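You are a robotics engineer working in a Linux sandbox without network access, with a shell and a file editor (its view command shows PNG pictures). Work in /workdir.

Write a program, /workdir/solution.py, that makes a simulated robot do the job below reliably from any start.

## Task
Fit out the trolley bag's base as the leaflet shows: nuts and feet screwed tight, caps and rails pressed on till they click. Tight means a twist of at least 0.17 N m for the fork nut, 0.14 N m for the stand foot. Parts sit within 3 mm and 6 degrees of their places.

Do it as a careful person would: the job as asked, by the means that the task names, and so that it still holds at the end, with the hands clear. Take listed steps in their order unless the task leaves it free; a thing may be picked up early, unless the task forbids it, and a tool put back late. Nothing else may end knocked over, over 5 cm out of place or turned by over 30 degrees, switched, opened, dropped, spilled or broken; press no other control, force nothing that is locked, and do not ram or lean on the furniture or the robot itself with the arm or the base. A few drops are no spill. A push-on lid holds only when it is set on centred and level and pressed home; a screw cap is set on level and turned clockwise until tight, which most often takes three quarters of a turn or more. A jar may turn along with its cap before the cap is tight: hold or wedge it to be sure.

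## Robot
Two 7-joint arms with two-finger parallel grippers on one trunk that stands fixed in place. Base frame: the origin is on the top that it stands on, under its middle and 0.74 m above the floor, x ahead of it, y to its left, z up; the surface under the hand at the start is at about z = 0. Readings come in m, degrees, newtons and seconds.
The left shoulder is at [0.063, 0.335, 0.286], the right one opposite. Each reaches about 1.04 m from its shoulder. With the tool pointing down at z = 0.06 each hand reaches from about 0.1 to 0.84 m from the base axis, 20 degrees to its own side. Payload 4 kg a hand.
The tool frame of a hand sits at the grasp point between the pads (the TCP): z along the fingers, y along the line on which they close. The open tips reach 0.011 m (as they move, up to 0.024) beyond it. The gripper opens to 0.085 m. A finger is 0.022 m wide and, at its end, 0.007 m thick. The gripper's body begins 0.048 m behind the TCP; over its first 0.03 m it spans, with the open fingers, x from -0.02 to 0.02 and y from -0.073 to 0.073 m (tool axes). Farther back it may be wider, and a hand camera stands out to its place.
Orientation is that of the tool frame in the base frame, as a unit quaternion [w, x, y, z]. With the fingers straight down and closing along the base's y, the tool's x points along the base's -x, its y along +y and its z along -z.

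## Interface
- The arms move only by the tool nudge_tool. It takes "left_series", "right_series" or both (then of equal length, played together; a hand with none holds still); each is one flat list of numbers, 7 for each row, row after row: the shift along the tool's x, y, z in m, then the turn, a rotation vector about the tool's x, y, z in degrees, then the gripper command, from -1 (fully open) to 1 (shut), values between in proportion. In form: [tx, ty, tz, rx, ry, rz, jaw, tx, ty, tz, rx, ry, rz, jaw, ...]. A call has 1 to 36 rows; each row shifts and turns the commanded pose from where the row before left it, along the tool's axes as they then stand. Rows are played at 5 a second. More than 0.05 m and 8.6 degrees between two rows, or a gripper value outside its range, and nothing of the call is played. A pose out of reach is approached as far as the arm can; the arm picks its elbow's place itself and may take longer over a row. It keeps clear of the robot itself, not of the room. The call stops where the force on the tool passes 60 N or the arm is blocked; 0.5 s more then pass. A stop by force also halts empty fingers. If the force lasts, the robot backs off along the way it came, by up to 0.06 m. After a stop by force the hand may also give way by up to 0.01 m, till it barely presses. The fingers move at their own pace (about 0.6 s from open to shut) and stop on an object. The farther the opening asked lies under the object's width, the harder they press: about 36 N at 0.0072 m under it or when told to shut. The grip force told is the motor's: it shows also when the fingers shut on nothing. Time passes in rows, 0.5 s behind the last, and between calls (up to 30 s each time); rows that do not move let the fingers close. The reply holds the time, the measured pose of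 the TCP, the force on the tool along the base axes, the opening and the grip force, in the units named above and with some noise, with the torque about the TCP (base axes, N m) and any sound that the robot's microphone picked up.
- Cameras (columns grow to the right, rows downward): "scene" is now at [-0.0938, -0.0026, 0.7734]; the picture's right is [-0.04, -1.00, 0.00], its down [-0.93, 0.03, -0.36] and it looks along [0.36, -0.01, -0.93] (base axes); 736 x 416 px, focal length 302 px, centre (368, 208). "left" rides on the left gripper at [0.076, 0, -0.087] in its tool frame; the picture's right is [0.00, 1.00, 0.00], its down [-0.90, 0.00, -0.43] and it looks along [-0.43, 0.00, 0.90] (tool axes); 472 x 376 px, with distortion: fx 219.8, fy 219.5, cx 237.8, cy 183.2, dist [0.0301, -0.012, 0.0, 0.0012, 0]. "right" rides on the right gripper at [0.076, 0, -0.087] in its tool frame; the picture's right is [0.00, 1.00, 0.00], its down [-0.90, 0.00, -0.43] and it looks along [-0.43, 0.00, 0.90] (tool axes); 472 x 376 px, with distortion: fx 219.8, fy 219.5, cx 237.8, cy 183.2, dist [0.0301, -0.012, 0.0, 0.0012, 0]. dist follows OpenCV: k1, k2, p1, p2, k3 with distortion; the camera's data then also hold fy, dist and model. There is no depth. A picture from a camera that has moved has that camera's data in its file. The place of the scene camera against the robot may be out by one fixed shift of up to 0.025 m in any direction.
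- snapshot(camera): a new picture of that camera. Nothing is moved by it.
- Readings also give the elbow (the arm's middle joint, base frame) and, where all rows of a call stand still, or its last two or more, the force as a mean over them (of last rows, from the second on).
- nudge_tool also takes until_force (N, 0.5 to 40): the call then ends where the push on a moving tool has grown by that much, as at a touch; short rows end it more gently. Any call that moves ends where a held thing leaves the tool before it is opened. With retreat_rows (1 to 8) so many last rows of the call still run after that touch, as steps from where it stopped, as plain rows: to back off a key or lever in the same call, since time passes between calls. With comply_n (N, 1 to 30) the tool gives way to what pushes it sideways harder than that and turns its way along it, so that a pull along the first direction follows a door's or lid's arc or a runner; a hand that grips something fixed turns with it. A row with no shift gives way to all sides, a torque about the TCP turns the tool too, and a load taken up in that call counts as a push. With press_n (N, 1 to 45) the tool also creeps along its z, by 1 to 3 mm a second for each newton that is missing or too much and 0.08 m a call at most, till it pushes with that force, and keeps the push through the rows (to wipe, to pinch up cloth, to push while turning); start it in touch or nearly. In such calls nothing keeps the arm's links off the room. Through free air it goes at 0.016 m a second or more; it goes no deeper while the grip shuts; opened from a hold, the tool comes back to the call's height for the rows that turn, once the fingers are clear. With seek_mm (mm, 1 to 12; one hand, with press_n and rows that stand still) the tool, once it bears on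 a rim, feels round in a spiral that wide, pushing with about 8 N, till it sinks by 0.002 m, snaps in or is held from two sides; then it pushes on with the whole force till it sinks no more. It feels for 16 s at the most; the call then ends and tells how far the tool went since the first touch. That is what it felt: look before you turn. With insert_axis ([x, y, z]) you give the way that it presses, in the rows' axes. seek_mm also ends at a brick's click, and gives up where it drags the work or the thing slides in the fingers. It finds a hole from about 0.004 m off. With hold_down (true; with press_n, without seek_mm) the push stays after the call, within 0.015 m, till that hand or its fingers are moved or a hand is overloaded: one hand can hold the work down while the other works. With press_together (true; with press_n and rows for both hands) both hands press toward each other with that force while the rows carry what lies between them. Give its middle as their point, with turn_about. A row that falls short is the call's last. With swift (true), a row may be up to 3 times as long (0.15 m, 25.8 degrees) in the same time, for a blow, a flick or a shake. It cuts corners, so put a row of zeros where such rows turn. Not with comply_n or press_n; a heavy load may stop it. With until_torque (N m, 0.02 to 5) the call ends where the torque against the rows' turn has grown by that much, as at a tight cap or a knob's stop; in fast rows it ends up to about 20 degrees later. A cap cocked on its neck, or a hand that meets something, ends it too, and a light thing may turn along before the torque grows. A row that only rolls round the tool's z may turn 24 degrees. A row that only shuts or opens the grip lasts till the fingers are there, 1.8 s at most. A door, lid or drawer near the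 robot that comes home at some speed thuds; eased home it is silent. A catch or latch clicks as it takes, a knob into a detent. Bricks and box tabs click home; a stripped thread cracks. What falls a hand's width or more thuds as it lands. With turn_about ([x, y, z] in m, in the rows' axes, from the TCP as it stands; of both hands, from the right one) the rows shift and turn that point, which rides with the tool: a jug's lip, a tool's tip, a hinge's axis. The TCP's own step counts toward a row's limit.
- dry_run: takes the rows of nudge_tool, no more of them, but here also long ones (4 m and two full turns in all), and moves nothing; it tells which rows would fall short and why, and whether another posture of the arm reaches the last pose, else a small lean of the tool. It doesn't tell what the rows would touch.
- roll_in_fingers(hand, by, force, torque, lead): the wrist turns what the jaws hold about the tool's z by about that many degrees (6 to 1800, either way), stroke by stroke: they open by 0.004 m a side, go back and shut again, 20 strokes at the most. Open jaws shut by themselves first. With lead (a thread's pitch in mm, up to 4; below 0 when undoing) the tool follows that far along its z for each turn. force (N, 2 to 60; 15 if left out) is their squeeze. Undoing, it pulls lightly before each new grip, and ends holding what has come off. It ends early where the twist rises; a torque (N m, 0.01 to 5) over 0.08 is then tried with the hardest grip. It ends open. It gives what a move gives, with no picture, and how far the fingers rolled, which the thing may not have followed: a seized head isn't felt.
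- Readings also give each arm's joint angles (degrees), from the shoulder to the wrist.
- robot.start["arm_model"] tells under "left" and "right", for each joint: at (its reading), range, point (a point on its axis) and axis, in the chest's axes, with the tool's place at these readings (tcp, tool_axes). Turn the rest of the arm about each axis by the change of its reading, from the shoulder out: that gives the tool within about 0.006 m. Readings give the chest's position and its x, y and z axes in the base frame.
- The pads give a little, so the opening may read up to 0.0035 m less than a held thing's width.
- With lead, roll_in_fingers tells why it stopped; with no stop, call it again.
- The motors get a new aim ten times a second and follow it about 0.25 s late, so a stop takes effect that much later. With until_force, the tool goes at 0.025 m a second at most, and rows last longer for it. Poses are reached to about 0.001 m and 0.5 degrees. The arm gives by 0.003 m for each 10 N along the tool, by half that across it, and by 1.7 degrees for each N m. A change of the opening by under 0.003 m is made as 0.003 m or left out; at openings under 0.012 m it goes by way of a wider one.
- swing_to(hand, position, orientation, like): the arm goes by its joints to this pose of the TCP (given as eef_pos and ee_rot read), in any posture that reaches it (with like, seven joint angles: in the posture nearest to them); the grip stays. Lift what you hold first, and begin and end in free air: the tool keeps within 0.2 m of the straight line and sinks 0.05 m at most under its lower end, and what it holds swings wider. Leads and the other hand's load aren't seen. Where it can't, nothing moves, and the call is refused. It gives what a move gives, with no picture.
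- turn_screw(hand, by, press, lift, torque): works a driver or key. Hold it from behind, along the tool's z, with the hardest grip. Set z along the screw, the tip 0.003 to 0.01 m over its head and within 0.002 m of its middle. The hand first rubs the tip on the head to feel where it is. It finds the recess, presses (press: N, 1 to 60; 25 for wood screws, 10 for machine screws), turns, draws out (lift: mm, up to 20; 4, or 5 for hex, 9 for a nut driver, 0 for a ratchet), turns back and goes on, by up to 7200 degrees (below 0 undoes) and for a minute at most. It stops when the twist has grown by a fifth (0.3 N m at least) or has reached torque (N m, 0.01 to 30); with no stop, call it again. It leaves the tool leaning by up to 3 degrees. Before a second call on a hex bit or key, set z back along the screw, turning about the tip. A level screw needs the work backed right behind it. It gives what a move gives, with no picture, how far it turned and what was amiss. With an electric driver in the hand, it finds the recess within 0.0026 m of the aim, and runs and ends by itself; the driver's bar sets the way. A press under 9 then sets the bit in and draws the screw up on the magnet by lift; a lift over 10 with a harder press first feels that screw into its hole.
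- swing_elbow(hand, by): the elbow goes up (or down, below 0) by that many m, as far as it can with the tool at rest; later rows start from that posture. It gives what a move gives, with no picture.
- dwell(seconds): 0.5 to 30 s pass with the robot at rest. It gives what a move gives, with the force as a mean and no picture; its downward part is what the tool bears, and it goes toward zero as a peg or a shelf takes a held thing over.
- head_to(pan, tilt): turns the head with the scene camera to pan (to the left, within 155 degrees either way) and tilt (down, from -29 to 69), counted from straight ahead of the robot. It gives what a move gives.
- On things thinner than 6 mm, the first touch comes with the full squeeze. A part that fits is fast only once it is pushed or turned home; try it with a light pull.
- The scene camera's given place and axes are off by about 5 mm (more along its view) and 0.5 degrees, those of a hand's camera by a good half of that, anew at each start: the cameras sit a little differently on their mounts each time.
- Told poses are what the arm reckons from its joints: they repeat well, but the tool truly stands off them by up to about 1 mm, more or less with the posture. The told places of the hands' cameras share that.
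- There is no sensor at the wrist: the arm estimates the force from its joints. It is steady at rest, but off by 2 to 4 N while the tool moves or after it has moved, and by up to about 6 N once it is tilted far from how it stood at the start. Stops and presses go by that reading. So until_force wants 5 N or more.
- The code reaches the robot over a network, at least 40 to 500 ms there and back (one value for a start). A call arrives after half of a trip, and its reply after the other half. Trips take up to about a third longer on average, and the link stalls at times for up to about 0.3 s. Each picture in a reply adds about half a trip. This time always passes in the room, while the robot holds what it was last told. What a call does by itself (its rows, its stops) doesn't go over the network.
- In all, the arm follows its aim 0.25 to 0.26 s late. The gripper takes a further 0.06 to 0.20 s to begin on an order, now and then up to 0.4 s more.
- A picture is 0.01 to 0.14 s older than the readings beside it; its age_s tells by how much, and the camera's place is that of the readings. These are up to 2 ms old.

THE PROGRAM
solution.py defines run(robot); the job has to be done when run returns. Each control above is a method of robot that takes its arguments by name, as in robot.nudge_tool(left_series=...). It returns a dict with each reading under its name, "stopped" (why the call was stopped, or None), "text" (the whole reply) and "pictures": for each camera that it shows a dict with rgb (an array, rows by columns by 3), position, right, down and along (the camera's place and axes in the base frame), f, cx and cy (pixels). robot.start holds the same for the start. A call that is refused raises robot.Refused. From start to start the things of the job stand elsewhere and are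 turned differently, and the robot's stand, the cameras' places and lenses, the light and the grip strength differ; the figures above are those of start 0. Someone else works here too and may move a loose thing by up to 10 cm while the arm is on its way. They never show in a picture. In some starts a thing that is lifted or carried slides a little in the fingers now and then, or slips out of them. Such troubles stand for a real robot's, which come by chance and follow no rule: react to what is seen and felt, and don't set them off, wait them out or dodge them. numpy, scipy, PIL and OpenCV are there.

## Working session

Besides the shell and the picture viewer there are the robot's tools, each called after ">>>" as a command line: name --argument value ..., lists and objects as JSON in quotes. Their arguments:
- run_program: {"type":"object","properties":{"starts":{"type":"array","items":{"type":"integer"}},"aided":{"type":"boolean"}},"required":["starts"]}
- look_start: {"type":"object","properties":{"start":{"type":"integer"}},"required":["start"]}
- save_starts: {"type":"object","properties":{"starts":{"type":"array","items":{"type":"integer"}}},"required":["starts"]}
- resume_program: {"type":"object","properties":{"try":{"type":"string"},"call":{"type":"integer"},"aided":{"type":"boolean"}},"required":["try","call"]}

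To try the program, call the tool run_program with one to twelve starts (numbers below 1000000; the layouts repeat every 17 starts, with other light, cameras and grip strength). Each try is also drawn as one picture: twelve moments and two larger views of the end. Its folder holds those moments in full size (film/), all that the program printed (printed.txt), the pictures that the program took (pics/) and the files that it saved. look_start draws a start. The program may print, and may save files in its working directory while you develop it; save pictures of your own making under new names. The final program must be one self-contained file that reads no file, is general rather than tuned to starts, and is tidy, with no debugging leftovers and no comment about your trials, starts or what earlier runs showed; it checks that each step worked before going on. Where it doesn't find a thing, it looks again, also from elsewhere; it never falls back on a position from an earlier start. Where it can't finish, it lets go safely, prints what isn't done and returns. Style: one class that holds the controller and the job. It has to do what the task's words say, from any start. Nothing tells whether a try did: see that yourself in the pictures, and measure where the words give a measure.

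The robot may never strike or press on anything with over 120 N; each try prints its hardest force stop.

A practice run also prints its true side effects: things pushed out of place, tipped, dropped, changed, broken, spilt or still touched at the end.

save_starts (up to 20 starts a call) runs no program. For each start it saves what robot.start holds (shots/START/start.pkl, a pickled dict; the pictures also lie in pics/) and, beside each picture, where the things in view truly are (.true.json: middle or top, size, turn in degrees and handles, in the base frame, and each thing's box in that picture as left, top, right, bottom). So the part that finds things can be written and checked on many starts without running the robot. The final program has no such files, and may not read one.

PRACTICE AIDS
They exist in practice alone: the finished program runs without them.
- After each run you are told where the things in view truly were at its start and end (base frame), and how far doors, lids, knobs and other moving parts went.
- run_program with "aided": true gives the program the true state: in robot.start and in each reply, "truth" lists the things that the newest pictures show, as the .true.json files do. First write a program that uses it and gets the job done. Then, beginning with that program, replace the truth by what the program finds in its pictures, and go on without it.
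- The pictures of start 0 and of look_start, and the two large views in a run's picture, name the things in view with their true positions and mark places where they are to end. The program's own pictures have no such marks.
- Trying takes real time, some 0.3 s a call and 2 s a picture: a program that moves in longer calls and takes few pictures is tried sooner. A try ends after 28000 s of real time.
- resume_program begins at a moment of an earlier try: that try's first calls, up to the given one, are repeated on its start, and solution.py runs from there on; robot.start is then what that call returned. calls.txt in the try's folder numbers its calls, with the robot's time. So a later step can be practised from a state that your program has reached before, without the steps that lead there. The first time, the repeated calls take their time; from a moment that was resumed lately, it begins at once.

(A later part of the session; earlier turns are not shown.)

```bash
cd /workdir && cat src/j_fit.py src/z_run.py
```

```text
    # ------------------------------------------------------------ taking and setting down

    def take(self, slot, plan):
        """Looks closely at the part and grips it; returns the plan as it then stands, or None if it came to nothing."""
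        hand, near, wide = plan.pick.hand, plan.pick.tool @ shift(z=-APPROACH), max(0.05, plan.pick.opening)
        self.failures.append(plan.pick.tool)
        self.lift(hand)
        self.grip(hand, wide if self.hand_has_room(near, wide, self.obstacles(), 0.005) else plan.pick.opening)
        views = [self.overlook(hand, near, plan.pick.joints)]
        self.study(views)
        plan = plan if plan.part in self.parts else self.plan(slot, plan)
        if not plan:
            return None
        near = plan.pick.tool @ shift(z=-APPROACH)
        if not self.hand_has_room(near, self.jaws[hand], self.obstacles(), MM):
            return None
        self.descend(hand, near)
        self.study(views + [self.look(hand)], closely=True)
        plan = self.plan(slot, plan)
        if not plan:
            return None
        self.slide(hand, plan.pick.tool @ shift(z=-APPROACH), opening=plan.pick.opening)
        if self.reach_in(hand, plan.pick.tool):
            missed = (inverse(self.aims[hand]) @ plan.pick.tool)[:3, 3] * (1, 0, 1)
            self.grip(hand, 0)
            if -0.0045 < self.width(hand) - plan.grasp.width < 0.003:
                self.parts.remove(plan.part)
                in_hand = pose_of(missed) @ inverse(plan.grasp.pose)
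                self.held = Bag(kind=slot.kind, hand=hand, width=plan.grasp.width, in_hand=in_hand)
                self.lift(hand)
                self.failures.pop()
                return plan
        plan.part.grain = np.inf
        self.let_go(hand, plan.pick.opening)
        return None

    def shove(self, push):
        """Pushes a part along the bench with the nearly shut fingers."""
        hand, near, middle = push.hand, push.tool @ shift(z=-APPROACH), middle_of(push.part)
        self.failures.append(push.tool)
        self.lift(hand)
        self.grip(hand, push.opening)
        self.study([self.overlook(hand, near, push.joints)])
        if push.part not in self.parts or np.linalg.norm(middle_of(push.part) - middle) > 0.005:
            return
        self.descend(hand, near)
        if self.reach_in(hand, push.tool, 0.004):
            self.feel(hand, moved(self.aims[hand], push.way * (SHOVE + 0.008)))
            self.slide(hand, moved(self.aims[hand], -push.way * 0.005))
        self.let_go(hand, push.opening)
        self.forget(push.part.kind)
        self.lift(hand)
        self.grip(hand, OPEN)
        self.study([self.look(hand)])

    def reach_in(self, hand, tool, within=0.0015):
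        """Feels its way to the pose; returns whether it got there."""
        return any(self.feel(hand, tool) < within for _ in range(2))

    def let_go(self, hand, opening):
        """Opens the fingers and draws the hand back along them."""
        self.held = None
        self.grip(hand, opening)
        self.slide(hand, self.aims[hand] @ shift(z=-APPROACH), 0.015)

    def grasp_held(self):
        return Bag(pose=inverse(self.held.in_hand), width=self.held.width)

    def set_down(self, rests):
        """Sets the held part down in a free place, on the first of the rests that allows it."""
        held, hand = self.held, self.held.hand
        self.lift(hand)
        for _ in range(3):
            for rest in rests:
                if stage := self.staging(held.kind, hand, self.grasp_held(), rest, start=self.joints(hand)):
                    break
            else:
                break
            self.failures.append(stage.tool)
            self.travel(hand, self.raised(hand, stage.tool), stage.joints)
            planned = held.in_hand
            self.sight_held(self.look(hand))
            distance, angle = apart(planned, held.in_hand)
            if distance < 4 * MM and angle < 8:
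                self.descend(hand, moved(stage.tool, Z * 0.04))
                self.reach_in(hand, moved(stage.tool, -Z * 0.002), 0.004)
                return self.leave(rest, stage.opening)
        raise Stuck(f"there is no room to set down the {held.kind.name}")

    def leave(self, rest, opening):
        """Lets go of the held part where it is."""
        held = self.held
        pose = settled(held.kind, rest, self.tool(held.hand) @ held.in_hand, self.pan)
        self.parts.append(Bag(kind=held.kind, pose=pose, rest=rest, cradle=None, share=1, grain=np.inf, visited=False,
                              laid=pose[:3, 2]))
        self.suspect(pose[:3, 3])
        self.let_go(held.hand, opening)

    # ------------------------------------------------------------ fitting

    def aim(self, slot, views):
        """The tool's pose that puts the held part into the slot, as these views show the slot."""
        held, pan = self.held, self.sight_pan(slot, views)
        tools = (levelled(pan) if slot.way[2] == 0 else pan) @ slot.pose @ held.kind.twins @ inverse(held.in_hand)
        tool = min(tools, key=lambda tool: apart(tool, self.tool(held.hand))[1])
        if (apart(tool, self.tool(held.hand))[1] > 15
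                or not self.hand_has_room(tool, held.width, self.obstacles(), -1.5 * MM)):
            raise Stuck(f"the {held.kind.name} lies askew between the fingers")
        return tool

    def gauge(self, tool):
        """Touches the held part down on the pan, with the tool turned so, to learn how it lies between the fingers."""
        held, hand = self.held, self.held.hand
        load = carry(held.in_hand, held.kind.skin)
        for place in sorted(carry(self.pan, GAUGE_PLACES), key=lambda place: np.linalg.norm(place - tool[:3, 3])):
            probe = pose_of(place - Z * (load @ tool[2, :3]).min(), tool[:3, :3])
            if (self.has_room(carry(probe, self.outline(hand)), self.things() + [(STUDS, self.pan)], 0.004)
                    and self.posture(hand, probe, held.width, self.joints(hand), 60)):
                break
        else:
            return
        self.descend(hand, moved(probe, Z * 0.01))
        if self.feel(hand, moved(probe, -Z * 0.005), 0.002) > MM:
            self.note_touchdown()
            self.sight_held(self.look(hand), grounded=True)
            self.note_touchdown()
        self.lift(hand)

    def note_touchdown(self):
        """Notes that the held part's lowest point is on the pan."""
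        held, tool = self.held, self.tool(self.held.hand)
        pose = tool @ held.in_hand
        held.in_hand = inverse(tool) @ moved(pose, Z * (PAN_TOP - carry(pose, held.kind.shape.corners)[:, 2].min()))

    def line_up(self, slot, views):
        """Brings the held part before the slot and looks at both; returns the tool's pose for the part's place."""
        hand, level = self.held.hand, slot.way[2] == 0
        if level:
            self.lift(hand)
            self.gauge(self.aim(slot, views))
        if level or len(views) == 1:
            self.descend(hand, moved(self.before(slot, self.aim(slot, views)), -self.way(slot) * 0.003))
        views[1:] = [self.look(hand)]
        if not level:
            self.sight_held(views[1], flips=LOOKALIKES.get(slot.kind, ()))
        return self.aim(slot, views)

    def mount(self, slot):
        """Brings the held part into the slot, trying round about where it doesn't go in at once, and makes it fast."""
        hand = self.held.hand
        place = self.placing(slot, hand, self.grasp_held(), self.joints(hand), lean_limit=3)
        if not place:
            raise Stuck(f"the {slot.kind.name} can't be brought to its place as it is held")
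        self.failures.append(place.tool)
        views = [self.overlook(hand, self.before(slot, place.tool), place.joints)]
        if not self.sight_held(views[0], flips=LOOKALIKES.get(slot.kind, ())):
            raise Stuck(f"the {slot.kind.name} isn't made out between the fingers")
        spiral = SPIRAL * STRIDES.get(slot.kind, (0.8, 0.8))
        for offsets in spiral[:, None] if slot.kind is AXLE_CAP else (spiral[:4], spiral):
            aim = self.line_up(slot, views)
            self.log("aim", aim[:3, 3] * 1000)  #D
            for offset in offsets:
                goal = moved(aim, offset @ [np.cross(aim[:3, 1], self.way(slot)), aim[:3, 1]])
                self.slide(hand, self.before(slot, goal), 0.01)
                if self.drive_home(slot, hand, goal, views):
                    self.failures.pop()
                    return self.finish(slot, hand, place.opening)
                self.slide(hand, self.before(slot, goal), 0.01)
            if slot.kind is AXLE_CAP:
                self.push_pin_back(slot, hand, aim)
        raise Stuck(f"the {slot.kind.name} doesn't go into its place")

    def drive_home(self, slot, hand, goal, views):
        """Pushes the held part in along its way; returns whether it has caught on."""
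        clicks = self.clicks
        short = self.feel(hand, moved(goal, self.way(slot) * 0.002), 0.003) - 0.002
        self.log("short", short)  #D
        if short > slot.caught:
            return False
        if slot.kind is NUT and self.held and short < 0.004:
            self.held.in_hand = turned_over(NUT, self.held.in_hand, 180)
            raise Stuck("the fork nut is upside down and finds no thread")
        if slot.kind in (RAIL, HANDLE_CAP):
            for force in (13, 19, 27):
                if self.clicks == clicks:
                    self.press(hand, force)
            return self.clicks > clicks
        if slot.kind is AXLE_CAP:
            pin = slot.hosts[0]
            pushed_out = self.standoff(pin, self.sight_pan(pin, views), [self.look(hand)])
            self.log("pushed", pushed_out)  #D
            pin.done = pushed_out is not None and pushed_out < 0.0058
            return pin.done
        return True

    def push_pin_back(self, slot, hand, goal):
        """Pushes the axle pin, which the held cap has driven out, home again with the cap's back."""
        outside = moved(goal, self.way(slot) * 0.098)
        if not (self.has_room(carry(outside, self.outline(hand)), self.obstacles(), 0.004)
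                and self.posture(hand, outside, self.held.width, self.joints(hand), 60)):
            raise Stuck("the axle cap has driven the pin out")
        self.lift(hand)
        self.descend(hand, outside)
        self.feel(hand, moved(goal, self.way(slot) * 0.065), 0.004)
        self.slide(hand, outside)
        slot.hosts[0].done = True

    def screw(self, slot, hand):
        """Turns the part till it is tight; returns whether it got so. A leaning hand only starts the thread."""
        self.held = None
        for angle in [1080] * 5 if lean_of(self.aims[hand]) < 2.5 else [270]:
            reply = self.call("roll_in_fingers", hand=hand, by=angle, force=15, torque=TIGHT[slot.kind], lead=1.0)
            self.aims[hand] = self.tool(hand)
            if reply["stopped"]:
                return "twist" in reply["stopped"]
        return False

    def come_to(self, slot, accesses):
        """Takes the best access to a mounted part as far as a close look; returns it, the pan's pose and the views."""
        accesses = [access for access in accesses if access]
        if not accesses:
            raise Stuck(f"no hand gets at the {slot.kind.name}")
        access = min(accesses, key=lambda access: access.cost + 3 * (other_hand(access.hand) not in self.parked))
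        hand, on_pan = access.hand, inverse(self.pan) @ access.tool
        self.failures.append(access.tool)
        self.lift(hand)
        self.grip(hand, access.opening)
        views = [self.overlook(hand, access.tool @ shift(z=-APPROACH), access.joints)]
        self.descend(hand, self.sight_pan(slot, views) @ on_pan @ shift(z=-APPROACH))
        views.append(self.look(hand))
        pan = self.sight_pan(slot, views)
        access.tool = pan @ on_pan
        return access, pan, views

    def squeeze(self, slot):
        """Snaps the axle cap on by pinching it against the pin's head; the opening tells whether it is on."""
        axle = self.pan @ shift(0.062, slot.side * 0.106, 0.035)
        options = [(abs(pitch) / 8, axle @ pointing_down(yaw, pitch) @ shift(z=-0.01))
                   for yaw in (0, 180) for pitch in (0, 20, -20)]
        access, _, _ = self.come_to(slot, [self.access(hand, options, 0.078, self.obstacles(), start=self.joints(hand))
                                           for hand in HANDS])
        hand, clicks = access.hand, self.clicks
        self.slide(hand, access.tool @ shift(z=-APPROACH))
        if self.reach_in(hand, access.tool):
            for opening in (0.072, 0.061, 0.055):
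                if self.clicks == clicks:
                    self.grip(hand, opening)
        span = self.width(hand)
        slot.done = self.clicks > clicks or abs(span - 0.0688) < 0.001
        self.log("confirm", span, slot.done)  #D
        self.let_go(hand, OPEN)
        if span < 0.066:
            self.miss(slot, [self.look(hand)])

    def finish(self, slot, hand, opening):
        """Makes the part fast where it needs more than a push, lets go and sees that it sits in its place."""
        slot.filled = True
        fast = slot.kind not in TIGHT or self.screw(slot, hand)
        slot.idle_runs += not fast
        self.let_go(hand, opening)
        if slot.kind is AXLE_CAP:
            self.squeeze(slot)
        else:
            self.confirm(slot, hand, fast)

    def confirm(self, slot, hand, fast):
        """Looks whether the part sits in its slot."""
        views = [self.look(hand)]
        gap = self.standoff(slot, self.sight_pan(slot, views), views)
        self.log("confirm", gap, fast)  #D
        slot.done = fast and gap is not None and gap < 0.004
        if gap is None:
            self.miss(slot, views)

    def miss(self, slot, views):
        """Notes that the slot's part isn't in it after all, and looks for it."""
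        slot.filled = slot.done = False
        self.suspect(carry(self.pan, slot.pose[:3, 3]))
        self.study(views)

    def pull_off(self, slot, hand, in_hand):
        """Tries the gripped part with a light pull, and keeps it in the hand if it comes."""
        slot.idle_runs = 0
        if self.feel(hand, self.before(slot, self.aims[hand])) < 0.003:
            slot.filled = False
            self.held = Bag(kind=slot.kind, hand=hand, width=self.width(hand), in_hand=in_hand)
            raise Stuck(f"the {slot.kind.name} finds no thread")

    def refit(self, slot):
        """Takes hold of a part that is in its slot but not fast, and drives it home, or pulls it off if it spins."""
        if slot.kind is AXLE_CAP:
            return self.squeeze(slot)
        grasps = [grasp for grasp in slot.kind.grasps if grasp.cost == 0]
        access, pan, views = self.come_to(slot, [self.placing(slot, hand, grasp, self.joints(hand))
                                                 for hand in HANDS for grasp in grasps])
        hand, gap = access.hand, self.standoff(slot, pan, views)
        if gap is None:
            return self.miss(slot, views)
        tool = moved(access.tool, -self.way(slot) * gap)
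        self.slide(hand, tool @ shift(z=-APPROACH))
        if self.reach_in(hand, tool):
            self.grip(hand, 0)
            if slot.idle_runs > 1 and self.width(hand) > 0.01:
                self.pull_off(slot, hand, inverse(access.tool) @ pan @ slot.pose)
            if self.drive_home(slot, hand, access.tool, views) or gap < MM:
                return self.finish(slot, hand, access.opening)
        self.let_go(hand, access.opening)

    # ------------------------------------------------------------ the job

    def attempt(self, slot):
        """Takes the next step towards getting this slot done."""
        if slot.filled:
            return self.refit(slot)
        self.search(slot.kind, 5 * (slot.tries % 4 == 0))
        plan = self.plan(slot)
        if not plan:
            known = [part for part in self.parts if part.kind is slot.kind]
            if slot.tries > 1 and (push := next(filter(None, map(self.plan_shove, known)), None)):
                return self.shove(push)
            self.forget(slot.kind)
            raise Stuck(f"no {slot.kind.name} can be taken" if known else f"no {slot.kind.name} is to be found")
        plan = self.take(slot, plan)
        if plan and plan.rest is None:
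            self.mount(slot)
        elif plan:
            self.set_down([plan.rest])

    def make_safe(self):
        """Sets down what is held and draws the hands back from the work."""
        with contextlib.suppress(Stuck):
            if self.held:
                self.set_down(self.held.kind.rests)
        with contextlib.suppress(Stuck):
            if held := self.held:
                tool = self.tool(held.hand)
                self.feel(held.hand, moved(tool, -Z * carry(tool, self.outline(held.hand))[:, 2].min()))
                self.leave(held.kind.rests[0], min(OPEN, held.width + 0.012))
        for hand in HANDS:
            with contextlib.suppress(Stuck):
                if not self.held and self.tool(hand)[2, 3] < TRAVEL_HEIGHT:
                    self.let_go(hand, min(OPEN, self.width(hand) + 0.008))

    def next_slot(self):
        return next((slot for slot in self.slots
                     if not slot.done and slot.tries < MAX_TRIES and all(host.done for host in slot.hosts)), None)

    def run(self):
        troubles = {}
        try:
            self.survey()
            while slot := self.next_slot():
                if self.bumps >= MAX_BUMPS:
                    raise Stuck("the arms keep meeting something that the cameras don't show")
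                slot.tries += 1
                try:
                    self.attempt(slot)
                except (Stuck, ValueError, cv2.error) as trouble:
                    self.log("trouble", trouble if isinstance(trouble, Stuck) else "Error " + traceback.format_exc())  #D
                    print(f"Setback at the {slot.kind.name}: {trouble}.")
                    troubles[slot] = trouble
                    self.make_safe()
        except Stuck as trouble:
            print("Stopped:", trouble)
        for hand in HANDS:
            with contextlib.suppress(Stuck):
                self.park(hand)
        for slot in self.slots:
            if not slot.done:
                side = "" if slot.kind.count == 1 else " on the left" if slot.side > 0 else " on the right"
                print(f"Not done: the {slot.kind.name}{side}; {troubles.get(slot, 'it is not fast in its place')}.")
        if all(slot.done for slot in self.slots):
            print("All parts are fitted.")


def run(robot):
    Fitter(robot).run()
```

```bash
cd /workdir && cat src/h_see.py; cat mk.sh; cat dev/full.py; cat ed.py
```

```text
    # ------------------------------------------------------------ taking pictures

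    def shoot(self, camera):
        """Takes a picture, and notes with it what of the robot may be in the way."""
        picture = self.call("snapshot", camera=camera)["pictures"][camera]
        position = picture["position"] + self.offsets.get(camera, 0 * Z)
        view = make_view({**picture, "position": position}, self.mounts[camera])
        view.tool = self.tool(camera) if camera in HANDS else None
        view.hands = [(hand_model(round(self.width(hand) / MM)).shape, self.tool(hand)) for hand in HANDS]
        if self.held:
            view.hands.append((self.held.kind.shape, self.tool(self.held.hand) @ self.held.in_hand))
        view.links = MAST + [link for hand in HANDS
                             for link in self.links(hand, self.joints(hand))[:4 if hand == camera else 5]]
        return view

    def look(self, camera):
        view = self.shoot(camera)
        read_colours(view, self.pan, self.room)
        return view

    def in_sight(self, hand, joints, target):
        """Whether the robot itself leaves the hand's camera a free line to the target."""
        line = np.linspace((forward(self.arms[hand], joints)[0] @ CAMERA)[:3, 3], target, 20)
        return all(along_segment(a, b, line).min() > radius - 0.005
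                   for a, b, radius in MAST + self.resting[other_hand(hand)] + self.links(hand, joints)[:3])

    def look_at(self, hands, target, distance, options):
        """Looks at the target from the easiest of the options, (cost, yaw, pitch); returns the view, or None."""
        best, sight_line = None, CAMERA[:3, :3] @ unit((0, -0.33, 1))
        for (cost, yaw, pitch), hand in itertools.product(sorted(options), hands):
            cost += 3 * (other_hand(hand) not in self.parked)
            tool = pose_of(target) @ pointing_down(yaw, pitch) @ pose_of(-distance * sight_line - CAMERA[:3, 3])
            if (best and cost > best[0]) or not self.hand_has_room(tool, OPEN, self.obstacles(), 0.03):
                continue
            reach = self.posture(hand, tool, OPEN, self.joints(hand))
            cost += reach.cost + reach.cramped if reach else np.inf
            if (cost < (best[0] if best else np.inf) and self.in_sight(hand, reach.joints, target)
                    and self.posture(hand, self.raised(hand, tool), OPEN, reach.joints, 60)):
                best = cost, hand, tool, reach.joints
        if not best:
            return None
        _, hand, tool, joints = best
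        if self.jaws[hand] < OPEN:
            self.lift(hand)
            self.grip(hand, OPEN)
        try:
            self.travel(hand, tool, joints)
        except Stuck:
            return None
        return self.look(hand)

    def overlook(self, hand, pose, like):
        """Looks at where the hand is to go, from higher up and, if there is room, from the side."""
        vantages = [self.raised(hand, pose @ shift(y=sideways)) for sideways in (0.05, -0.05)]
        vantages.sort(key=lambda vantage: apart(vantage, self.tool(hand))[0])
        roomy = [vantage for vantage in vantages
                 if (reach := self.posture(hand, vantage, OPEN, like, 70)) and reach.cramped < 2]
        self.travel(hand, roomy[0] if roomy else self.raised(hand, pose), like)
        return self.look(hand)

    def descend(self, hand, pose):
        """Moves over the pose and down to it."""
        above = self.raised(hand, pose)
        if apart(above, pose)[0] > 0.02:
            self.slide(hand, above)
        self.slide(hand, pose, 0.018)
        if not self.is_at(hand, pose, 0.01):
            raise Stuck(f"the {hand} hand doesn't get down to its work")

    # ------------------------------------------------------------ finding the pan

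    def find_pan(self):
        """Finds the pan roughly with the scene camera, with the arms out of the way and turning the head if need be."""
        for hand in HANDS:
            self.park(hand)
        pan, tilt = self.state["head pan, tilt"]
        for turned in (0, 20, -20):
            if turned:
                self.call("head_to", pan=pan + turned, tilt=tilt)
            view = self.shoot("scene")
            pose, view.matter = spot_pan(view), redness(view)
            if pose is not None:
                belief = pose, stiffness((10, 10, 0.2, 0.05, 0.05, 3))
                return levelled(refine(PAN, pose, [view], (6, 3, 2), belief).pose)
        raise Stuck("the pan is not in sight")

    def lose_pan(self):
        """Breaks off the step and finds the pan anew. If it has moved, so have the parts on its board."""
        pan = self.find_pan()
        distance, angle = apart(pan, self.pan)
        if distance > 0.005 or angle > 2:
            self.pan, self.parts = pan, []
            self.unseen[:] = 1
        raise Stuck("the pan isn't where it was")

    def calibrate(self, hand):
        """Finds the pan and how the hand's camera sits, from views all round; returns the pan's pose and the views."""
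        side, facing = SIDES[hand], heading(self.pan[:3, 3] - self.arms[hand].shoulder)
        close = [self.look_at([hand], self.pan[:3, 3], 0.24, [
            (abs(more) / 15 + abs(steeper) / 10, facing + side * yaw + more, pitch + steeper)
            for more in range(-45, 46, 15) for steeper in (0, -10, 10)])
            for yaw, pitch in ((-60, 0), (-150, 15), (-240, -10))]
        wide = [self.look_at([hand], carry(self.pan, (x, side * y, -0.027)), 0.33, [
            (abs(pitch - 10) / 15, yaw, pitch) for yaw in range(0, 360, 30) for pitch in (-20, -5, 10, 25)])
            for x, y in ((0.1, 0.32), (-0.15, 0.2))]
        close, views = [view for view in close if view], [view for view in close + wide if view]
        if len(close) < 2:
            raise Stuck(f"the {hand} hand gets no view of the pan")
        belief, camera = (self.pan, stiffness((30, 30, 0.2, 0.05, 0.05, 5))), stiffness((2.5, 2.5, 5, 0.3, 0.3, 0.3))
        for view in views:
            view.matter = redness(view)
        fit = refine(PAN, self.pan, close, (30, 20, 12, 6), belief, camera=camera)
        for view in views:
            view.pose = view.told @ fit.mount
        fit = refine(PAN, fit.pose, views, (8, 4, 3, 2), belief, camera=camera)
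        for view in views:
            view.matter = 1 - view.matter
        fit = refine(FITTED_PAN, fit.pose, views, (3, 2, 2), belief, camera=camera)
        if fit.share < 0.4:
            raise Stuck(f"the {hand} hand's camera doesn't make out the pan")
        self.mounts[hand] = fit.mount
        return fit.pose, views

    def survey(self):
        """Finds the pan and the parts that lie in plain view."""
        self.pan = self.room = self.find_pan()
        scene, pans, views = self.look("scene"), [], []
        for hand in HANDS:
            pan, seen = self.calibrate(hand)
            self.pan, pans, views = levelled(pan), pans + [pan], views + seen
        self.pan = self.room = levelled(np.mean(pans, axis=0))
        fixed, camera = (self.pan, stiffness([0.01] * 6)), stiffness((15, 15, 15, 0.5, 0.5, 0.5))
        scene.matter = redness(scene)
        refine(PAN, self.pan, [scene], (16, 8, 4, 2), fixed, camera=camera)
        scene.matter = None
        bench = make_shape(PAN.pieces + BOARD.pieces, spacing=5)
        self.mounts["scene"] = refine(bench, self.pan, [scene], (4, 2, 2), fixed, camera=camera).mount
        for view in (*views, scene):
            read_colours(view, self.pan, self.room)
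        self.study([*views, scene])

    def sight_pan(self, slot, views):
        """The pan's pose as these views of a slot show it."""
        near = tuple(other for other in self.slots
                     if other.done and other is not slot and apart(other.pose, slot.pose)[0] < 0.1)
        others = [(part.kind.shape, part.pose) for part in self.parts] + [
            (other.kind.shape, self.pan @ other.pose) for other in self.slots if other.filled and other not in near]
        red = [Bag(**{**vars(view), "matter": redness(view)}) for view in views]
        belief = self.pan, stiffness((3, 3, 0.6, 0.1, 0.1, 1))
        fits = [refine(assembly(near), self.pan, red, reaches, belief, others)
                for reaches in ((3, 2, 2), (12, 6, 3, 2))]
        fit = max(fits, key=lambda fit: fit.share - apart(fit.pose, self.pan)[0] / 0.1)
        self.log("  pan share", fit.share, fit.length)  #D
        if fit.share < 0.35:
            self.lose_pan()
        self.pan = levelled(fit.pose)
        if slot.kind in (WHEEL, PIN, AXLE_CAP):
            belief = fit.pose, stiffness((0.5, 0.5, 0.3, 0.05, 0.05, 0.2))
            plain = [Bag(**{**vars(view), "matter": None}) for view in views]
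            fit = refine(assembly(tuple(slot.hosts), False), fit.pose, plain, (3, 2), belief, others)
        return fit.pose

    def standoff(self, slot, pan, views):
        """How far the views show the slot's part to stand out of its seat; None if it isn't there."""
        seat, way = pan @ slot.pose, pan[:3, :3] @ slot.way
        others = [(other.kind.shape, pan @ other.pose) for other in self.slots if other.filled and other is not slot]
        hold, plain = stiffness((0.6, 0.6, 0.6, 1, 1, 1)), [Bag(**{**vars(view), "matter": None}) for view in views]
        fits = [refine(slot.kind.shape, start, plain, (2, 2), (start, hold), others)
                for start in (moved(seat, -way * out) for out in np.arange(0, 15, 2) * MM)]
        self.log("  standoff", np.array([fit.share for fit in fits]), fits[0].length)  #D
        best = max(fits, key=lambda fit: fit.share + 0.15 * (fit is fits[0]))
        return (seat[:3, 3] - best.pose[:3, 3]) @ way if best.share > 0.3 else None

    def fit_held(self, view, guess, slides=(0, 3, -3, 6), tips=(0, 4, -4, 9, -9), grounded=False):
        """How the part lies between the fingers, sought from the guess after slides (mm) and tips (degrees).

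        One picture doesn't tell its depth: a part on the ground is sought sideways, and a carried one downwards.
        """
        kind, best = self.held.kind, None
        riding = [Bag(**{**vars(view), "pose": inverse(view.tool) @ view.pose, "blind": None, "matter": None})]
        fingers = [(hand_model(round(self.width(self.held.hand) / MM)).shape, np.eye(4))]
        axes = aligning(Z, unit(-view.tool[2, :3] * (1, 0, 1) + 1e-6 * Z)) @ turn(Y, 90 * grounded)
        hold, pivot = stiffness((0.08, 0.1, 0.5, 0.1, 0.4, 0.1), axes), carry(guess, kind.shape.middle) * Z
        for slid, tipped in itertools.product(slides, tips):
            start = pose_of(pivot + axes[:3, 2] * slid * MM) @ turn(Y, tipped) @ pose_of(-pivot) @ guess
            fit = refine(kind.shape, start, riding, (3, 2, 2), (start, hold), fingers, swell=0.5)
            distance, angle = apart(fit.pose, guess)
            fit.merit = fit.share - min(0.2, 0.018 * (distance / MM + angle))
            best = max(best or fit, fit, key=lambda fit: fit.merit)
            if best.merit > 0.75:
                break
        return best

    def sight_held(self, view, grounded=False, flips=()):
        """Finds anew how the part lies between the fingers; returns whether it is made out at all.

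        If it doesn't show plainly where it was, it may have slid far, or be another way up.
        """
        held = self.held
        fits = [self.fit_held(view, held.in_hand, grounded=grounded)]
        if fits[0].share < 0.45 and not grounded:
            fits.append(self.fit_held(view, held.in_hand, range(0, 25, 4), range(-35, 36, 7)))
        if fits[0].share < 0.72:
            fits += [self.fit_held(view, turned_over(held.kind, held.in_hand, angle)) for angle in flips]
        self.log("  held share", np.array([(fit.share, fit.merit) for fit in fits]).ravel(), fits[0].length)  #D
        best = max(fits, key=lambda fit: fit.merit)
        if best.share > (0.4 if best is fits[0] else 0.55):
            held.in_hand = best.pose
        return best.share > 0.27

    # ------------------------------------------------------------ finding the parts

    def lacking(self, kind):
        """How many parts of the kind are neither known to lie somewhere nor mounted."""
        return (kind.count - sum(part.kind is kind for part in self.parts)
                - sum(slot.kind is kind and slot.filled for slot in self.slots))

    def showing(self, views, points, but=None):
        """The finest views that show most of the points, weighed for what lies there, and what may hide it."""
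        middle, things = points.mean(0), self.things(but)
        others = [(PAN, self.pan)] + [(shape, pose) for shape, pose in things
                                      if np.linalg.norm(carry(pose, shape.middle) - middle) < 0.15]
        views = sorted((view for view in views if visible(view, points, others).mean() > 0.55),
                       key=lambda view: pixel_size(view, middle))[:3]
        views = [view for view in views if pixel_size(view, middle) < 2.2 * pixel_size(views[0], middle)]
        for view in views:
            weigh(view, things)
        return views, others

    def recognise(self, views, place, reach, kinds=KINDS, laid=0 * Z):
        """Adds and returns the part that lies near the place, if any; its z may be known to be `laid` one way."""
        views, others = self.showing(views, place + 0.01 * np.array([0 * X, X, -X, Y, -Y]))
        kinds = [kind for kind in kinds if any(slot.kind is kind and not slot.filled for slot in self.slots)]
        fits = identify(views, place, self.pan, others, kinds, reach) if views and kinds else []
        part = max(fits, default=None, key=lambda fit: fit.score * (1 if self.lacking(fit.kind) > 0 else 0.85)
                   * (0.7 if fit.kind in LOOKALIKES and fit.pose[:3, 2] @ laid < -0.6 else 1))
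        if part and plausible(part) and any(stands_out(part, view) for view in views):
            part.grain, part.visited, part.laid = pixel_size(views[0], place), False, laid
            self.parts.append(part)
            return part
        return None

    def recheck(self, part, views, closely):
        """Sees whether the part still lies as known, and learns more of it from views of a finer grain."""
        middle = middle_of(part)
        shown, others = self.showing(views, carry(part.pose, part.kind.skin[::3]), part)
        if not shown:
            return
        grain = pixel_size(shown[0], middle)
        if part.cradle is None:
            fit = examine(part.kind, part.pose, shown, self.pan, others, part.rest, slack=0.005)
        else:
            fit = examine_cradle(part.kind, part.cradle, shown, self.pan, others)
        if not closely or grain > 0.7 * part.grain:
            if plausible(fit) and fit.share > min(0.55, part.share - 0.15) and grain < 1.2 * part.grain:
                vars(part).update(vars(fit))
                return
            if grain >= 1.2 * part.grain and fit.cover > 0:
                return
        self.parts.remove(part)
        found = self.recognise(views, middle, 0.016, laid=part.laid)
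        poorer = found and found.share < min(0.55, part.share - 0.1) and found.score < 1.15 * fit.score
        if poorer and part.grain < np.inf:
            self.parts[-1] = part

    def study(self, views, closely=False):
        """Brings what is known of the loose parts up to date."""
        if has_moved(self.pan, views[-1]):
            self.lose_pan()
        for part in list(self.parts):
            self.recheck(part, views, closely)
        for kind, pose in CRADLES:
            place = carry(self.pan @ pose, kind.shape.middle)
            if self.lacking(kind) > 0 and all(np.linalg.norm(middle_of(part) - place) > 0.02 for part in self.parts):
                self.recognise(views, place, 0.004, [kind])
        tried = []
        for view in views:
            while True:
                weigh(view, self.things())
                places = [place for place in blobs(view, self.pan)
                          if all(np.linalg.norm(place - old) > 0.015 for old in tried)]
                if not places:
                    break
                tried.append(places[0])
                self.recognise(views, places[0], 0.036)
        cells = self.cells()
        for view in views:
            seen = visible(view, cells, [(PAN, self.pan)] + self.things())
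            grains = np.linalg.norm(cells - view.pose[:3, 3], axis=1) / view.focal[0]
            missed = ramp(grains, 0.8 * MM, 4.5 * MM).clip(0.05)
            self.unseen *= np.where(seen, missed, 1).reshape(self.unseen.shape)

    def cells(self):
        cells = carry(self.room, CELLS.reshape(-1, 3))
        return np.c_[cells[:, :2], ground_under(self.pan, cells) + 0.01]

    def suspect(self, place):
        """Notes that a part may now lie anywhere, most likely near the place."""
        distance = np.linalg.norm((self.cells() - place)[:, :2], axis=1).reshape(self.unseen.shape)
        self.unseen += 0.2 + 3 / (1 + (distance / 0.1) ** 2)

    def forget(self, kind):
        """Forgets the parts of the kind, and all doubtful ones, so that they are sought anew."""
        for part in [part for part in self.parts if part.kind is kind or part.share < 0.6]:
            self.parts.remove(part)
            self.suspect(part.pose[:3, 3])

    def search(self, kind, least):
        """Looks at doubtful parts and unseen places, at least so often, till all the parts of the kind are known."""
        remote = np.linalg.norm(np.maximum(np.abs(CELLS - (-0.03, 0, 0)) - (0.24, 0.46, 0), 0), axis=2)
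        likely = np.clip(1 - remote / 0.2, 0.1, 1)
        for turn_number in range(14):
            if self.lacking(kind) <= 0 and turn_number >= least:
                return
            if turn_number % 5 == 0:
                self.study([self.look("scene")])
                continue
            cells = self.cells()
            chances = cv2.GaussianBlur(self.unseen * likely, (0, 0), 2).ravel()
            leads = [(chances.max(), cells[chances.argmax()], None)]
            leads += [(2 if self.lacking(part.kind) < 0 else 0.1 * (part.grain > MM), middle_of(part), part)
                      for part in self.parts if not part.visited]
            _, place, part = max(leads, key=lambda lead: lead[0])
            if part:
                part.visited = True
            else:
                self.unseen *= np.where(np.linalg.norm(cells - place, axis=1) < 0.06, 0.4, 1).reshape(self.unseen.shape)
            view = self.look_at(HANDS, place, 0.2 if part else 0.26, [
                (abs(pitch) / 12, yaw, pitch) for yaw in range(0, 360, 30) for pitch in (-35, -15, 0, 20)])
            if view:
                self.study([view], closely=True)

#!/bin/sh
# mk.sh [eN]: the program alone, or with the debugging layer and an experiment behind it
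if [ -z "$1" ]; then cat src/[a-z]_*.py | grep -v '#D$' > solution.py; else cat src/[a-y]_*.py dev/armconst.py dev/dbg.py dev/$1.py > solution.py; fi
class Run(Dbg):
    def next_slot(s):
        if os.path.exists('/workdir/stop') or s.state['time_s'] > LIMIT: return None
        for x in s.slots:
            if x.tries >= TRIES: x.tries = 99
        return super().next_slot()
LIMIT, TRIES = 3000, 14
def run(robot):
    f = Run(robot); import builtins; P = builtins.print; globals()['print'] = lambda *a, **k: P(*a, **{'file': f.out, **k})
    guarded(f, f.run); P(''.join('+' if x.done else '-' for x in f.slots), round(f.state['time_s']))
def sub(name, *pairs):
    import glob
    p = glob.glob(f'/workdir/src/{name}_*.py')[0] if len(name) == 1 else '/workdir/' + name
    s = open(p).read()
    for a, b in zip(pairs[::2], pairs[1::2]):
        assert s.count(a) == 1, (name, s.count(a), a)
        s = s.replace(a, b)
    open(p, 'w').write(s)
def between(name, start, end, new):
    import glob
    p = glob.glob(f'/workdir/src/{name}_*.py')[0] if len(name) == 1 else '/workdir/' + name
    s = open(p).read(); assert s.count(start) == 1, (s.count(start), start)
    i = s.index(start); j = s.index(end, i + len(start)) if end else len(s)
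    open(p, 'w').write(s[:i] + new + s[j:])
```

```bash
cd /workdir && cp -r src src_026 && cat src/a_head.py src/b_shape.py && cat dev/dbg.py
```

```text
"""Fits out the trolley bag's base as its leaflet shows.

The pan and the parts are modelled as unions of convex pieces and found by fitting their edges to the pictures.
Each part is taken, set down more handily if need be, brought to its slot by sight and touch, made fast and checked.

Lengths are in metres and angles in degrees, unless said otherwise. A pose is a 4x4 matrix; a part's own z is its
upright or its axis.
"""
import contextlib
import functools
import itertools
import math
import re

import cv2
import numpy as np
from scipy.linalg import block_diag
from scipy.spatial import ConvexHull
from scipy.spatial.transform import Rotation

MM = 0.001
X, Y, Z = np.eye(3)
HANDS = ("left", "right")
SIDES = {"left": 1, "right": -1}


class Bag:
    """A bundle of named values, equal only to itself."""

    def __init__(self, **values):
        self.__dict__.update(values)


# ---------------------------------------------------------------- poses

def unit(v):
    v = np.asarray(v, float)
    return v / (np.linalg.norm(v, axis=-1, keepdims=True) + 1e-15)


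def rotation(vector):
    return cv2.Rodrigues(np.asarray(vector, float))[0]


def rotation_vector(matrix):
    return Rotation.from_matrix(matrix[:3, :3]).as_rotvec()


def pose_of(position=(0, 0, 0), axes=None):
    pose = np.eye(4)
    pose[:3, 3] = position
    if axes is not None:
        pose[:3, :3] = axes
    return pose


def shift(x=0.0, y=0.0, z=0.0):
    return pose_of((x, y, z))


def turn(axis, degrees):
    return pose_of(axes=rotation(unit(axis) * math.radians(degrees)))


def inverse(pose):
    return pose_of(-pose[:3, :3].T @ pose[:3, 3], pose[:3, :3].T)


def carry(pose, points):
    return np.asarray(points, float) @ pose[:3, :3].T + pose[:3, 3]


def moved(pose, vector):
    return pose_of(pose[:3, 3] + vector, pose[:3, :3])


def twisted(pose, twist):
    """The pose shifted by twist[:3] and turned about its origin by twist[3:], in outer axes."""
    return pose_of(pose[:3, 3] + twist[:3], rotation(twist[3:]) @ pose[:3, :3])


def angle_between(a, b):
    return math.degrees(math.acos(np.clip(unit(a) @ unit(b), -1, 1)))


def apart(a, b):
    """Distance and angle in degrees between two poses."""
    cosine = (np.trace(a[:3, :3].T @ b[:3, :3]) - 1) / 2
    return np.linalg.norm(a[:3, 3] - b[:3, 3]), math.degrees(math.acos(np.clip(cosine, -1, 1)))


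def alike(a, b):
    distance, angle = apart(a, b)
    return distance < 0.025 and angle < 25


def heading(vector):
    return math.degrees(math.atan2(vector[1], vector[0]))


def aligning(a, b):
    """The least turn that takes direction a to direction b."""
    axis = np.cross(a, b)
    if np.linalg.norm(axis) < 1e-9:
        axis = np.cross(a, X if abs(unit(a)[0]) < 0.9 else Y)
    return turn(axis, angle_between(a, b))


def pointing_down(yaw=0.0, pitch=0.0):
    return turn(Z, yaw) @ turn(Y, 180 + pitch)


def lean_of(tools):
    """The angle in degrees between the fingers and straight down."""
    return np.degrees(np.arccos(np.clip(-tools[..., 2, 2], -1, 1)))


# ---------------------------------------------------------------- shapes, as unions of convex pieces

def box(x0, x1, y0, y1, z0, z1):
    """The corners of a box between these bounds in mm."""
    return np.array(list(itertools.product((x0, x1), (y0, y1), (z0, z1))), float) * MM


def lathe(profile, x=0.0, y=0.0, sides=32):
    """A convex body of revolution from (radius, height) pairs in mm."""
    angles = np.arange(sides) * 2 * np.pi / sides
    return np.array([(x + r * math.cos(a), y + r * math.sin(a), z) for r, z in profile for a in angles]) * MM


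def rounded_box(half_x, half_y, radius, levels):
    """A slab with round upright corners; levels are (inset, height) pairs in mm."""
    points = []
    for (inset, z), quarter, step in itertools.product(levels, range(4), range(7)):
        a, middle = (quarter + step / 6) * np.pi / 2, (quarter + 0.5) * np.pi / 2
        points.append((math.copysign(half_x - radius, math.cos(middle)) + (radius - inset) * math.cos(a),
                       math.copysign(half_y - radius, math.sin(middle)) + (radius - inset) * math.sin(a), z))
    return np.array(points) * MM


def ring(centre, normal, radius):
    """The rim of a hole or of a coloured disc, in mm."""
    return np.array(centre, float) * MM, np.array(normal, float), radius * MM, False


def band(height, radius):
    """A groove or a change of colour round a body of revolution, in mm."""
    return Z * height * MM, Z, radius * MM, True


def make_shape(pieces, rings=(), spacing=1.5, crease=50):
    """Bounding planes of each piece, and points along all edges with the normals of their two faces."""
    planes, rows = [], []
    for points in pieces:
        hull = ConvexHull(points)
        planes.append(np.unique(hull.equations.round(6) + 0.0, axis=0))
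        for face, neighbours in enumerate(hull.neighbors):
            for corner, other in enumerate(neighbours):
                n1, n2 = hull.equations[face, :3], hull.equations[other, :3]
                if other > face and n1 @ n2 < 0.9999:
                    a, b = points[np.delete(hull.simplices[face], corner)]
                    length = np.linalg.norm(b - a)
                    count = max(1, round(length / (spacing * MM)))
                    rows += [np.r_[a + (b - a) * (k + 0.5) / count, (b - a) / length, n1, n2,
                                   angle_between(n1, n2) > crease, length / count] for k in range(count)]
    for centre, normal, radius, radial in rings:
        u = aligning(Z, normal)[:3, 0]
        v = np.cross(normal, u)
        count = max(12, round(2 * np.pi * radius / (spacing * MM)))
        for a in np.arange(count) * 2 * np.pi / count:
            spoke = u * math.cos(a) + v * math.sin(a)
            face = spoke if radial else normal
            rows.append(np.r_[centre + radius * spoke, np.cross(normal, spoke), face, face, 1,
                              2 * np.pi * radius / count])
    rows, corners = np.array(rows), np.vstack(pieces)
    low, high = corners.min(0), corners.max(0)
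    middle = (low + high) / 2
    return Bag(pieces=pieces, planes=planes, corners=corners, low=low, high=high, middle=middle,
               radius=np.linalg.norm(corners - middle, axis=1).max(), points=rows[:, :3], tangents=rows[:, 3:6],
               face1=rows[:, 6:9], face2=rows[:, 9:12], sharp=rows[:, 12] > 0, lengths=rows[:, 13])


def skin(pieces, spacing):
    """Points all over the surface of convex pieces, about so many mm apart."""
    points = []
    for piece in pieces:
        for a, b, c in piece[ConvexHull(piece).simplices]:
            count = math.ceil(max(np.linalg.norm([b - a, c - a, c - b], axis=1)) / (0.6 * spacing * MM))
            shares = np.argwhere(np.tri(count + 1)[::-1]) / count
            points.append(a + shares @ [b - a, c - a])
    points = np.vstack(points)
    middle = points.mean(0)
    points = points[np.argsort(-np.linalg.norm(points - middle, axis=1))]
    return points[np.unique((points / (spacing * MM)).round(), axis=0, return_index=True)[1]]


def first_hit(shape, eye, rays):
    """Where eye + t * ray first enters the shape (t; infinite for a miss), in the shape's frame."""
    best, towards = np.full(len(rays), np.inf), shape.middle - eye
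    near = np.flatnonzero(towards @ towards - (unit(rays) @ towards) ** 2 < shape.radius ** 2)
    for planes in shape.planes:
        slope = rays[near] @ planes[:, :3].T
        slope[np.abs(slope) < 1e-12] = 1e-12
        t = -(planes[:, :3] @ eye + planes[:, 3]) / slope
        enter, leave = np.where(slope < 0, t, -np.inf).max(1), np.where(slope > 0, t, np.inf).min(1)
        best[near] = np.where((enter < leave) & (leave > 0), np.minimum(best[near], enter), best[near])
    return best


def clearance(shape, points):
    """A lower bound of each point's distance from the shape; below zero inside it."""
    return np.min([(points @ planes[:, :3].T + planes[:, 3]).max(1) for planes in shape.planes], axis=0)


def gap_to(shape, pose, points, within):
    """The least clearance of the points from a placed shape, if under `within`."""
    local = (points - pose[:3, 3]) @ pose[:3, :3]
    near = local[((local > shape.low - within) & (local < shape.high + within)).all(1)]
    return min(within, clearance(shape, near).min()) if len(near) else within


def along_segment(a, b, points):
    """Each point's distance from the segment between a and b."""
    share = np.clip((points - a) @ (b - a) / ((b - a) @ (b - a)), 0, 1)
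    return np.linalg.norm(points - a - share[:, None] * (b - a), axis=1)




# ================================================================ debugging layer
import pickle, time, traceback, sys, os
np.set_printoptions(precision=2, suppress=True, linewidth=200)
cv2.setNumThreads(1)
NAME = {k.name: k for k in KINDS}; NAME['trolley wheel'] = WHEEL
def mm(v): return (np.asarray(v) * 1000).round(1)
def mid(p): return carry(p.pose, p.kind.shape.middle)
def desc(p): return f"{p.kind.name}{(mid(p)*1000).round().astype(int)}z{p.pose[2,2]:.2f} s{getattr(p,'score',0):.0f} e{p.share:.2f} g{p.grain*1000:.1f}"
def sname(s): return s.kind.name + ' ' + 'LR'[s.side < 0]
class Pick(pickle.Pickler):
    def persistent_id(s, o):
        if isinstance(o, Bag):
            for k in KINDS:
                if o is k: return ('kind', k.name)
            return ('bag', id(o), vars(o)) if False else None
        return None
    def reducer_override(s, o):
        if isinstance(o, Bag): return dict, (), None, None, iter([('__bag__', 1)] + list(vars(o).items()))
        return NotImplemented
class Unpick(pickle.Unpickler):
    def persistent_load(s, pid): return NAME[pid[1]]
def rebag(o, memo):
    if id(o) in memo: return memo[id(o)]
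    if isinstance(o, dict):
        if '__bag__' in o:
            b = memo[id(o)] = Bag()
            for k, v in o.items():
                if k != '__bag__': setattr(b, k, rebag(v, memo))
            return b
        return {k: rebag(v, memo) for k, v in o.items()}
    if isinstance(o, list): return [rebag(v, memo) for v in o]
    return o
def load_state(path): return rebag(Unpick(open(path, 'rb')).load(), {})
class Dbg(Fitter):
    SKIP = ('robot', 'out', 'tape', 'truth', 'quiet')
    def __init__(s, robot, state=None, quiet=False):
        s.quiet = quiet; s.out = sys.stdout if quiet else open('log.txt', 'w', buffering=1); s.tape = None if quiet else open('tape.pkl', 'wb'); s.truth = []
        if state:
            vars(s).update(load_state(state)); s.robot = robot
            s.state.update({k: v for k, v in robot.start.items() if k != 'pictures'})
            s.survey = lambda: None
            vars(s).setdefault('room', s.pan); vars(s).setdefault('bumps', 0)
            for p in s.parts: vars(p).setdefault('laid', 0 * Z)
            if not hasattr(s, 'aims'): s.aims = {h: s.tool(h) for h in HANDS}
        else:
            s.n = 0; super().__init__(robot)
            if s.tape: pickle.dump(robot.start, open('start.pkl', 'wb'))
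    def dump(s):
        if s.quiet: return
        d = {k: v for k, v in vars(s).items() if k not in s.SKIP and not callable(v)}
        d['state'] = {k: v for k, v in s.state.items() if k != 'pictures'}
        Pick(open(f'state_{s.n}.pkl', 'wb')).dump(d)
    def log(s, *a): print(f"   [{s.n}]", *[f'{x:.4f}' if isinstance(x, float) else x for x in a], file=s.out)
    def call(s, control, **a):
        robot = s.robot
        class Tap:
            Refused = robot.Refused
            def __getattr__(_, name):
                def go(**k):
                    t0 = s.state['time_s']
                    try: r = getattr(robot, name)(**k)
                    except robot.Refused as e:
                        s.log('REFUSED', name, str(e)[:200])
                        if s.tape: pickle.dump((s.n, name, k, str(e)), s.tape); s.tape.flush()
                        raise
                    s.n += 1; s.note(name, k, r, t0); return r
                return go
        s.robot = Tap()
        try: return super().call(control, **a)
        finally: s.robot = robot
    def note(s, name, k, r, t0):
        if s.tape:
            pics = {c: {**p, 'rgb': cv2.imencode('.png', np.asarray(p['rgb']))[1]} for c, p in r.get('pictures', {}).items()}
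            pickle.dump((s.n, name, k, {**r, 'pictures': pics}), s.tape); s.tape.flush()
        if 'truth' in r: s.truth = r['truth']
        h = k.get('hand') or ('left' if 'left_series' in k else 'right' if 'right_series' in k else None)
        extra = {a: b for a, b in k.items() if a not in ('hand', 'left_series', 'right_series', 'position', 'orientation', 'like')}
        line = f"{s.n} t{r.get('time_s', 0):.0f} {name} {extra or ''}"
        if h and h + '_eef_pos' in r:
            T = pose_of(r[h + '_eef_pos'], Rotation.from_quat(np.roll(r[h + '_ee_rot'], -1)).as_matrix())
            line += f" {h[0]}{mm(T[:3,3])} l{lean_of(T):.0f} y{heading(T[:3,1]):.0f} w{r[h+'_gripper_width']*1000:.1f} F{np.round(r[h+'_force']).astype(int)}"
            if name == 'swing_to': line += f" dq{np.abs(np.array(r[h+'_joint angles'])-s.joints(h)).max():.0f} off{np.abs(np.array(r[h+'_joint angles'])-k['like']).max():.0f}"
        if s.held and 'truth' in r and h == s.held.hand and h + '_eef_pos' in r:
            c = [t for t in s.truth if NAME.get(t['name']) is s.held.kind]; p = carry(T @ s.held.in_hand, s.held.kind.shape.middle)
            if c: t = min(c, key=lambda t: np.linalg.norm(t['centre'] - p)); line += f" H{mm((t['centre'] - p) @ T[:3,:3])}t{t['tilt']}"
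        line += ''.join(' ' + l.upper() for l in r.get('text', '').split('\n') if l.startswith('heard'))
        if r.get('stopped'): line += ' STOP ' + r['stopped'].replace('the force on the tool changed by as much as was asked', 'touch')[:170]
        if name == 'roll_in_fingers': line += ' // ' + ' '.join(l for l in r['text'].split('\n') if 'roll' in l)[:200]
        print(line, file=s.out)
    def true_near(s, kind, p):
        c = [t for t in s.truth if NAME.get(t['name']) is kind]
        if not c: return ''
        t = min(c, key=lambda t: np.linalg.norm(t['centre'] - p))
        return f"true-est {mm(t['centre'] - p)} yaw{t['yaw']} tilt{t['tilt']}"
    def survey(s):
        super().survey(); s.log('PAN', mm(s.pan[:3, 3]), heading(s.pan[:3, 0]), 'cpu', time.process_time())
        for p in s.parts: s.log('  part', desc(p))
    def attempt(s, slot):
        slot.tries -= 1; s.dump(); slot.tries += 1
        print(f"=== [{s.n}] t{s.state['time_s']:.0f} cpu{time.process_time():.0f} {sname(slot)} try {slot.tries}", file=s.out)
        super().attempt(slot)
    def plan(s, slot, earlier=None):
        p = super().plan(slot, earlier)
        s.log('again' if earlier else 'plan', p and f"{p.pick.hand} {desc(p.part)} cost{p.cost:.1f} lean{lean_of(p.pick.tool):.0f} w{p.grasp.width*1000:.0f} open{p.pick.opening*1000:.0f} rest {p.rest}")
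        return p
    def study(s, views, closely=False):
        old = list(s.parts); super().study(views, closely)
        for p in old:
            if p not in s.parts: s.log('  -', desc(p))
        for p in s.parts:
            if p not in old and old: s.log('  +', desc(p), s.true_near(p.kind, mid(p)))
    def shove(s, push):
        s.log('SHOVE', desc(push.part), push.way, push.cost); super().shove(push)
    def take(s, slot, plan):
        ok = super().take(slot, plan); s.log('take', bool(ok)); return ok
    def sight_held(s, view, grounded=False, flips=()):
        h = s.held; old = h.in_hand; ok = super().sight_held(view, grounded, flips); p = h.in_hand
        s.log('  held' if apart(old, p)[0] < .002 and apart(old, p)[1] < 2.5 else '  SLID', mm(twist_between(old, p)[:3]), np.degrees(twist_between(old, p)[3:]), s.true_near(h.kind, carry(s.tool(h.hand) @ p, h.kind.shape.middle))); return ok
    def sight_pan(s, slot, views):
        old = s.pan; p = super().sight_pan(slot, views)
        s.log('  pan', mm(p[:3, 3]), np.degrees(rotation_vector(p))); return p
    def confirm(s, slot, *a):
        super().confirm(slot, *a); s.log('DONE' if slot.done else 'NOT DONE', sname(slot), s.true_near(slot.kind, carry(s.pan @ slot.pose, slot.kind.shape.middle)))
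def guarded(f, job):
    try: job()
    except Exception: f.log(traceback.format_exc()); print(traceback.format_exc()[-120:])
    f.log('END cpu', time.process_time()); print(f"t{f.state['time_s']:.0f} cpu{time.process_time():.0f}")
```

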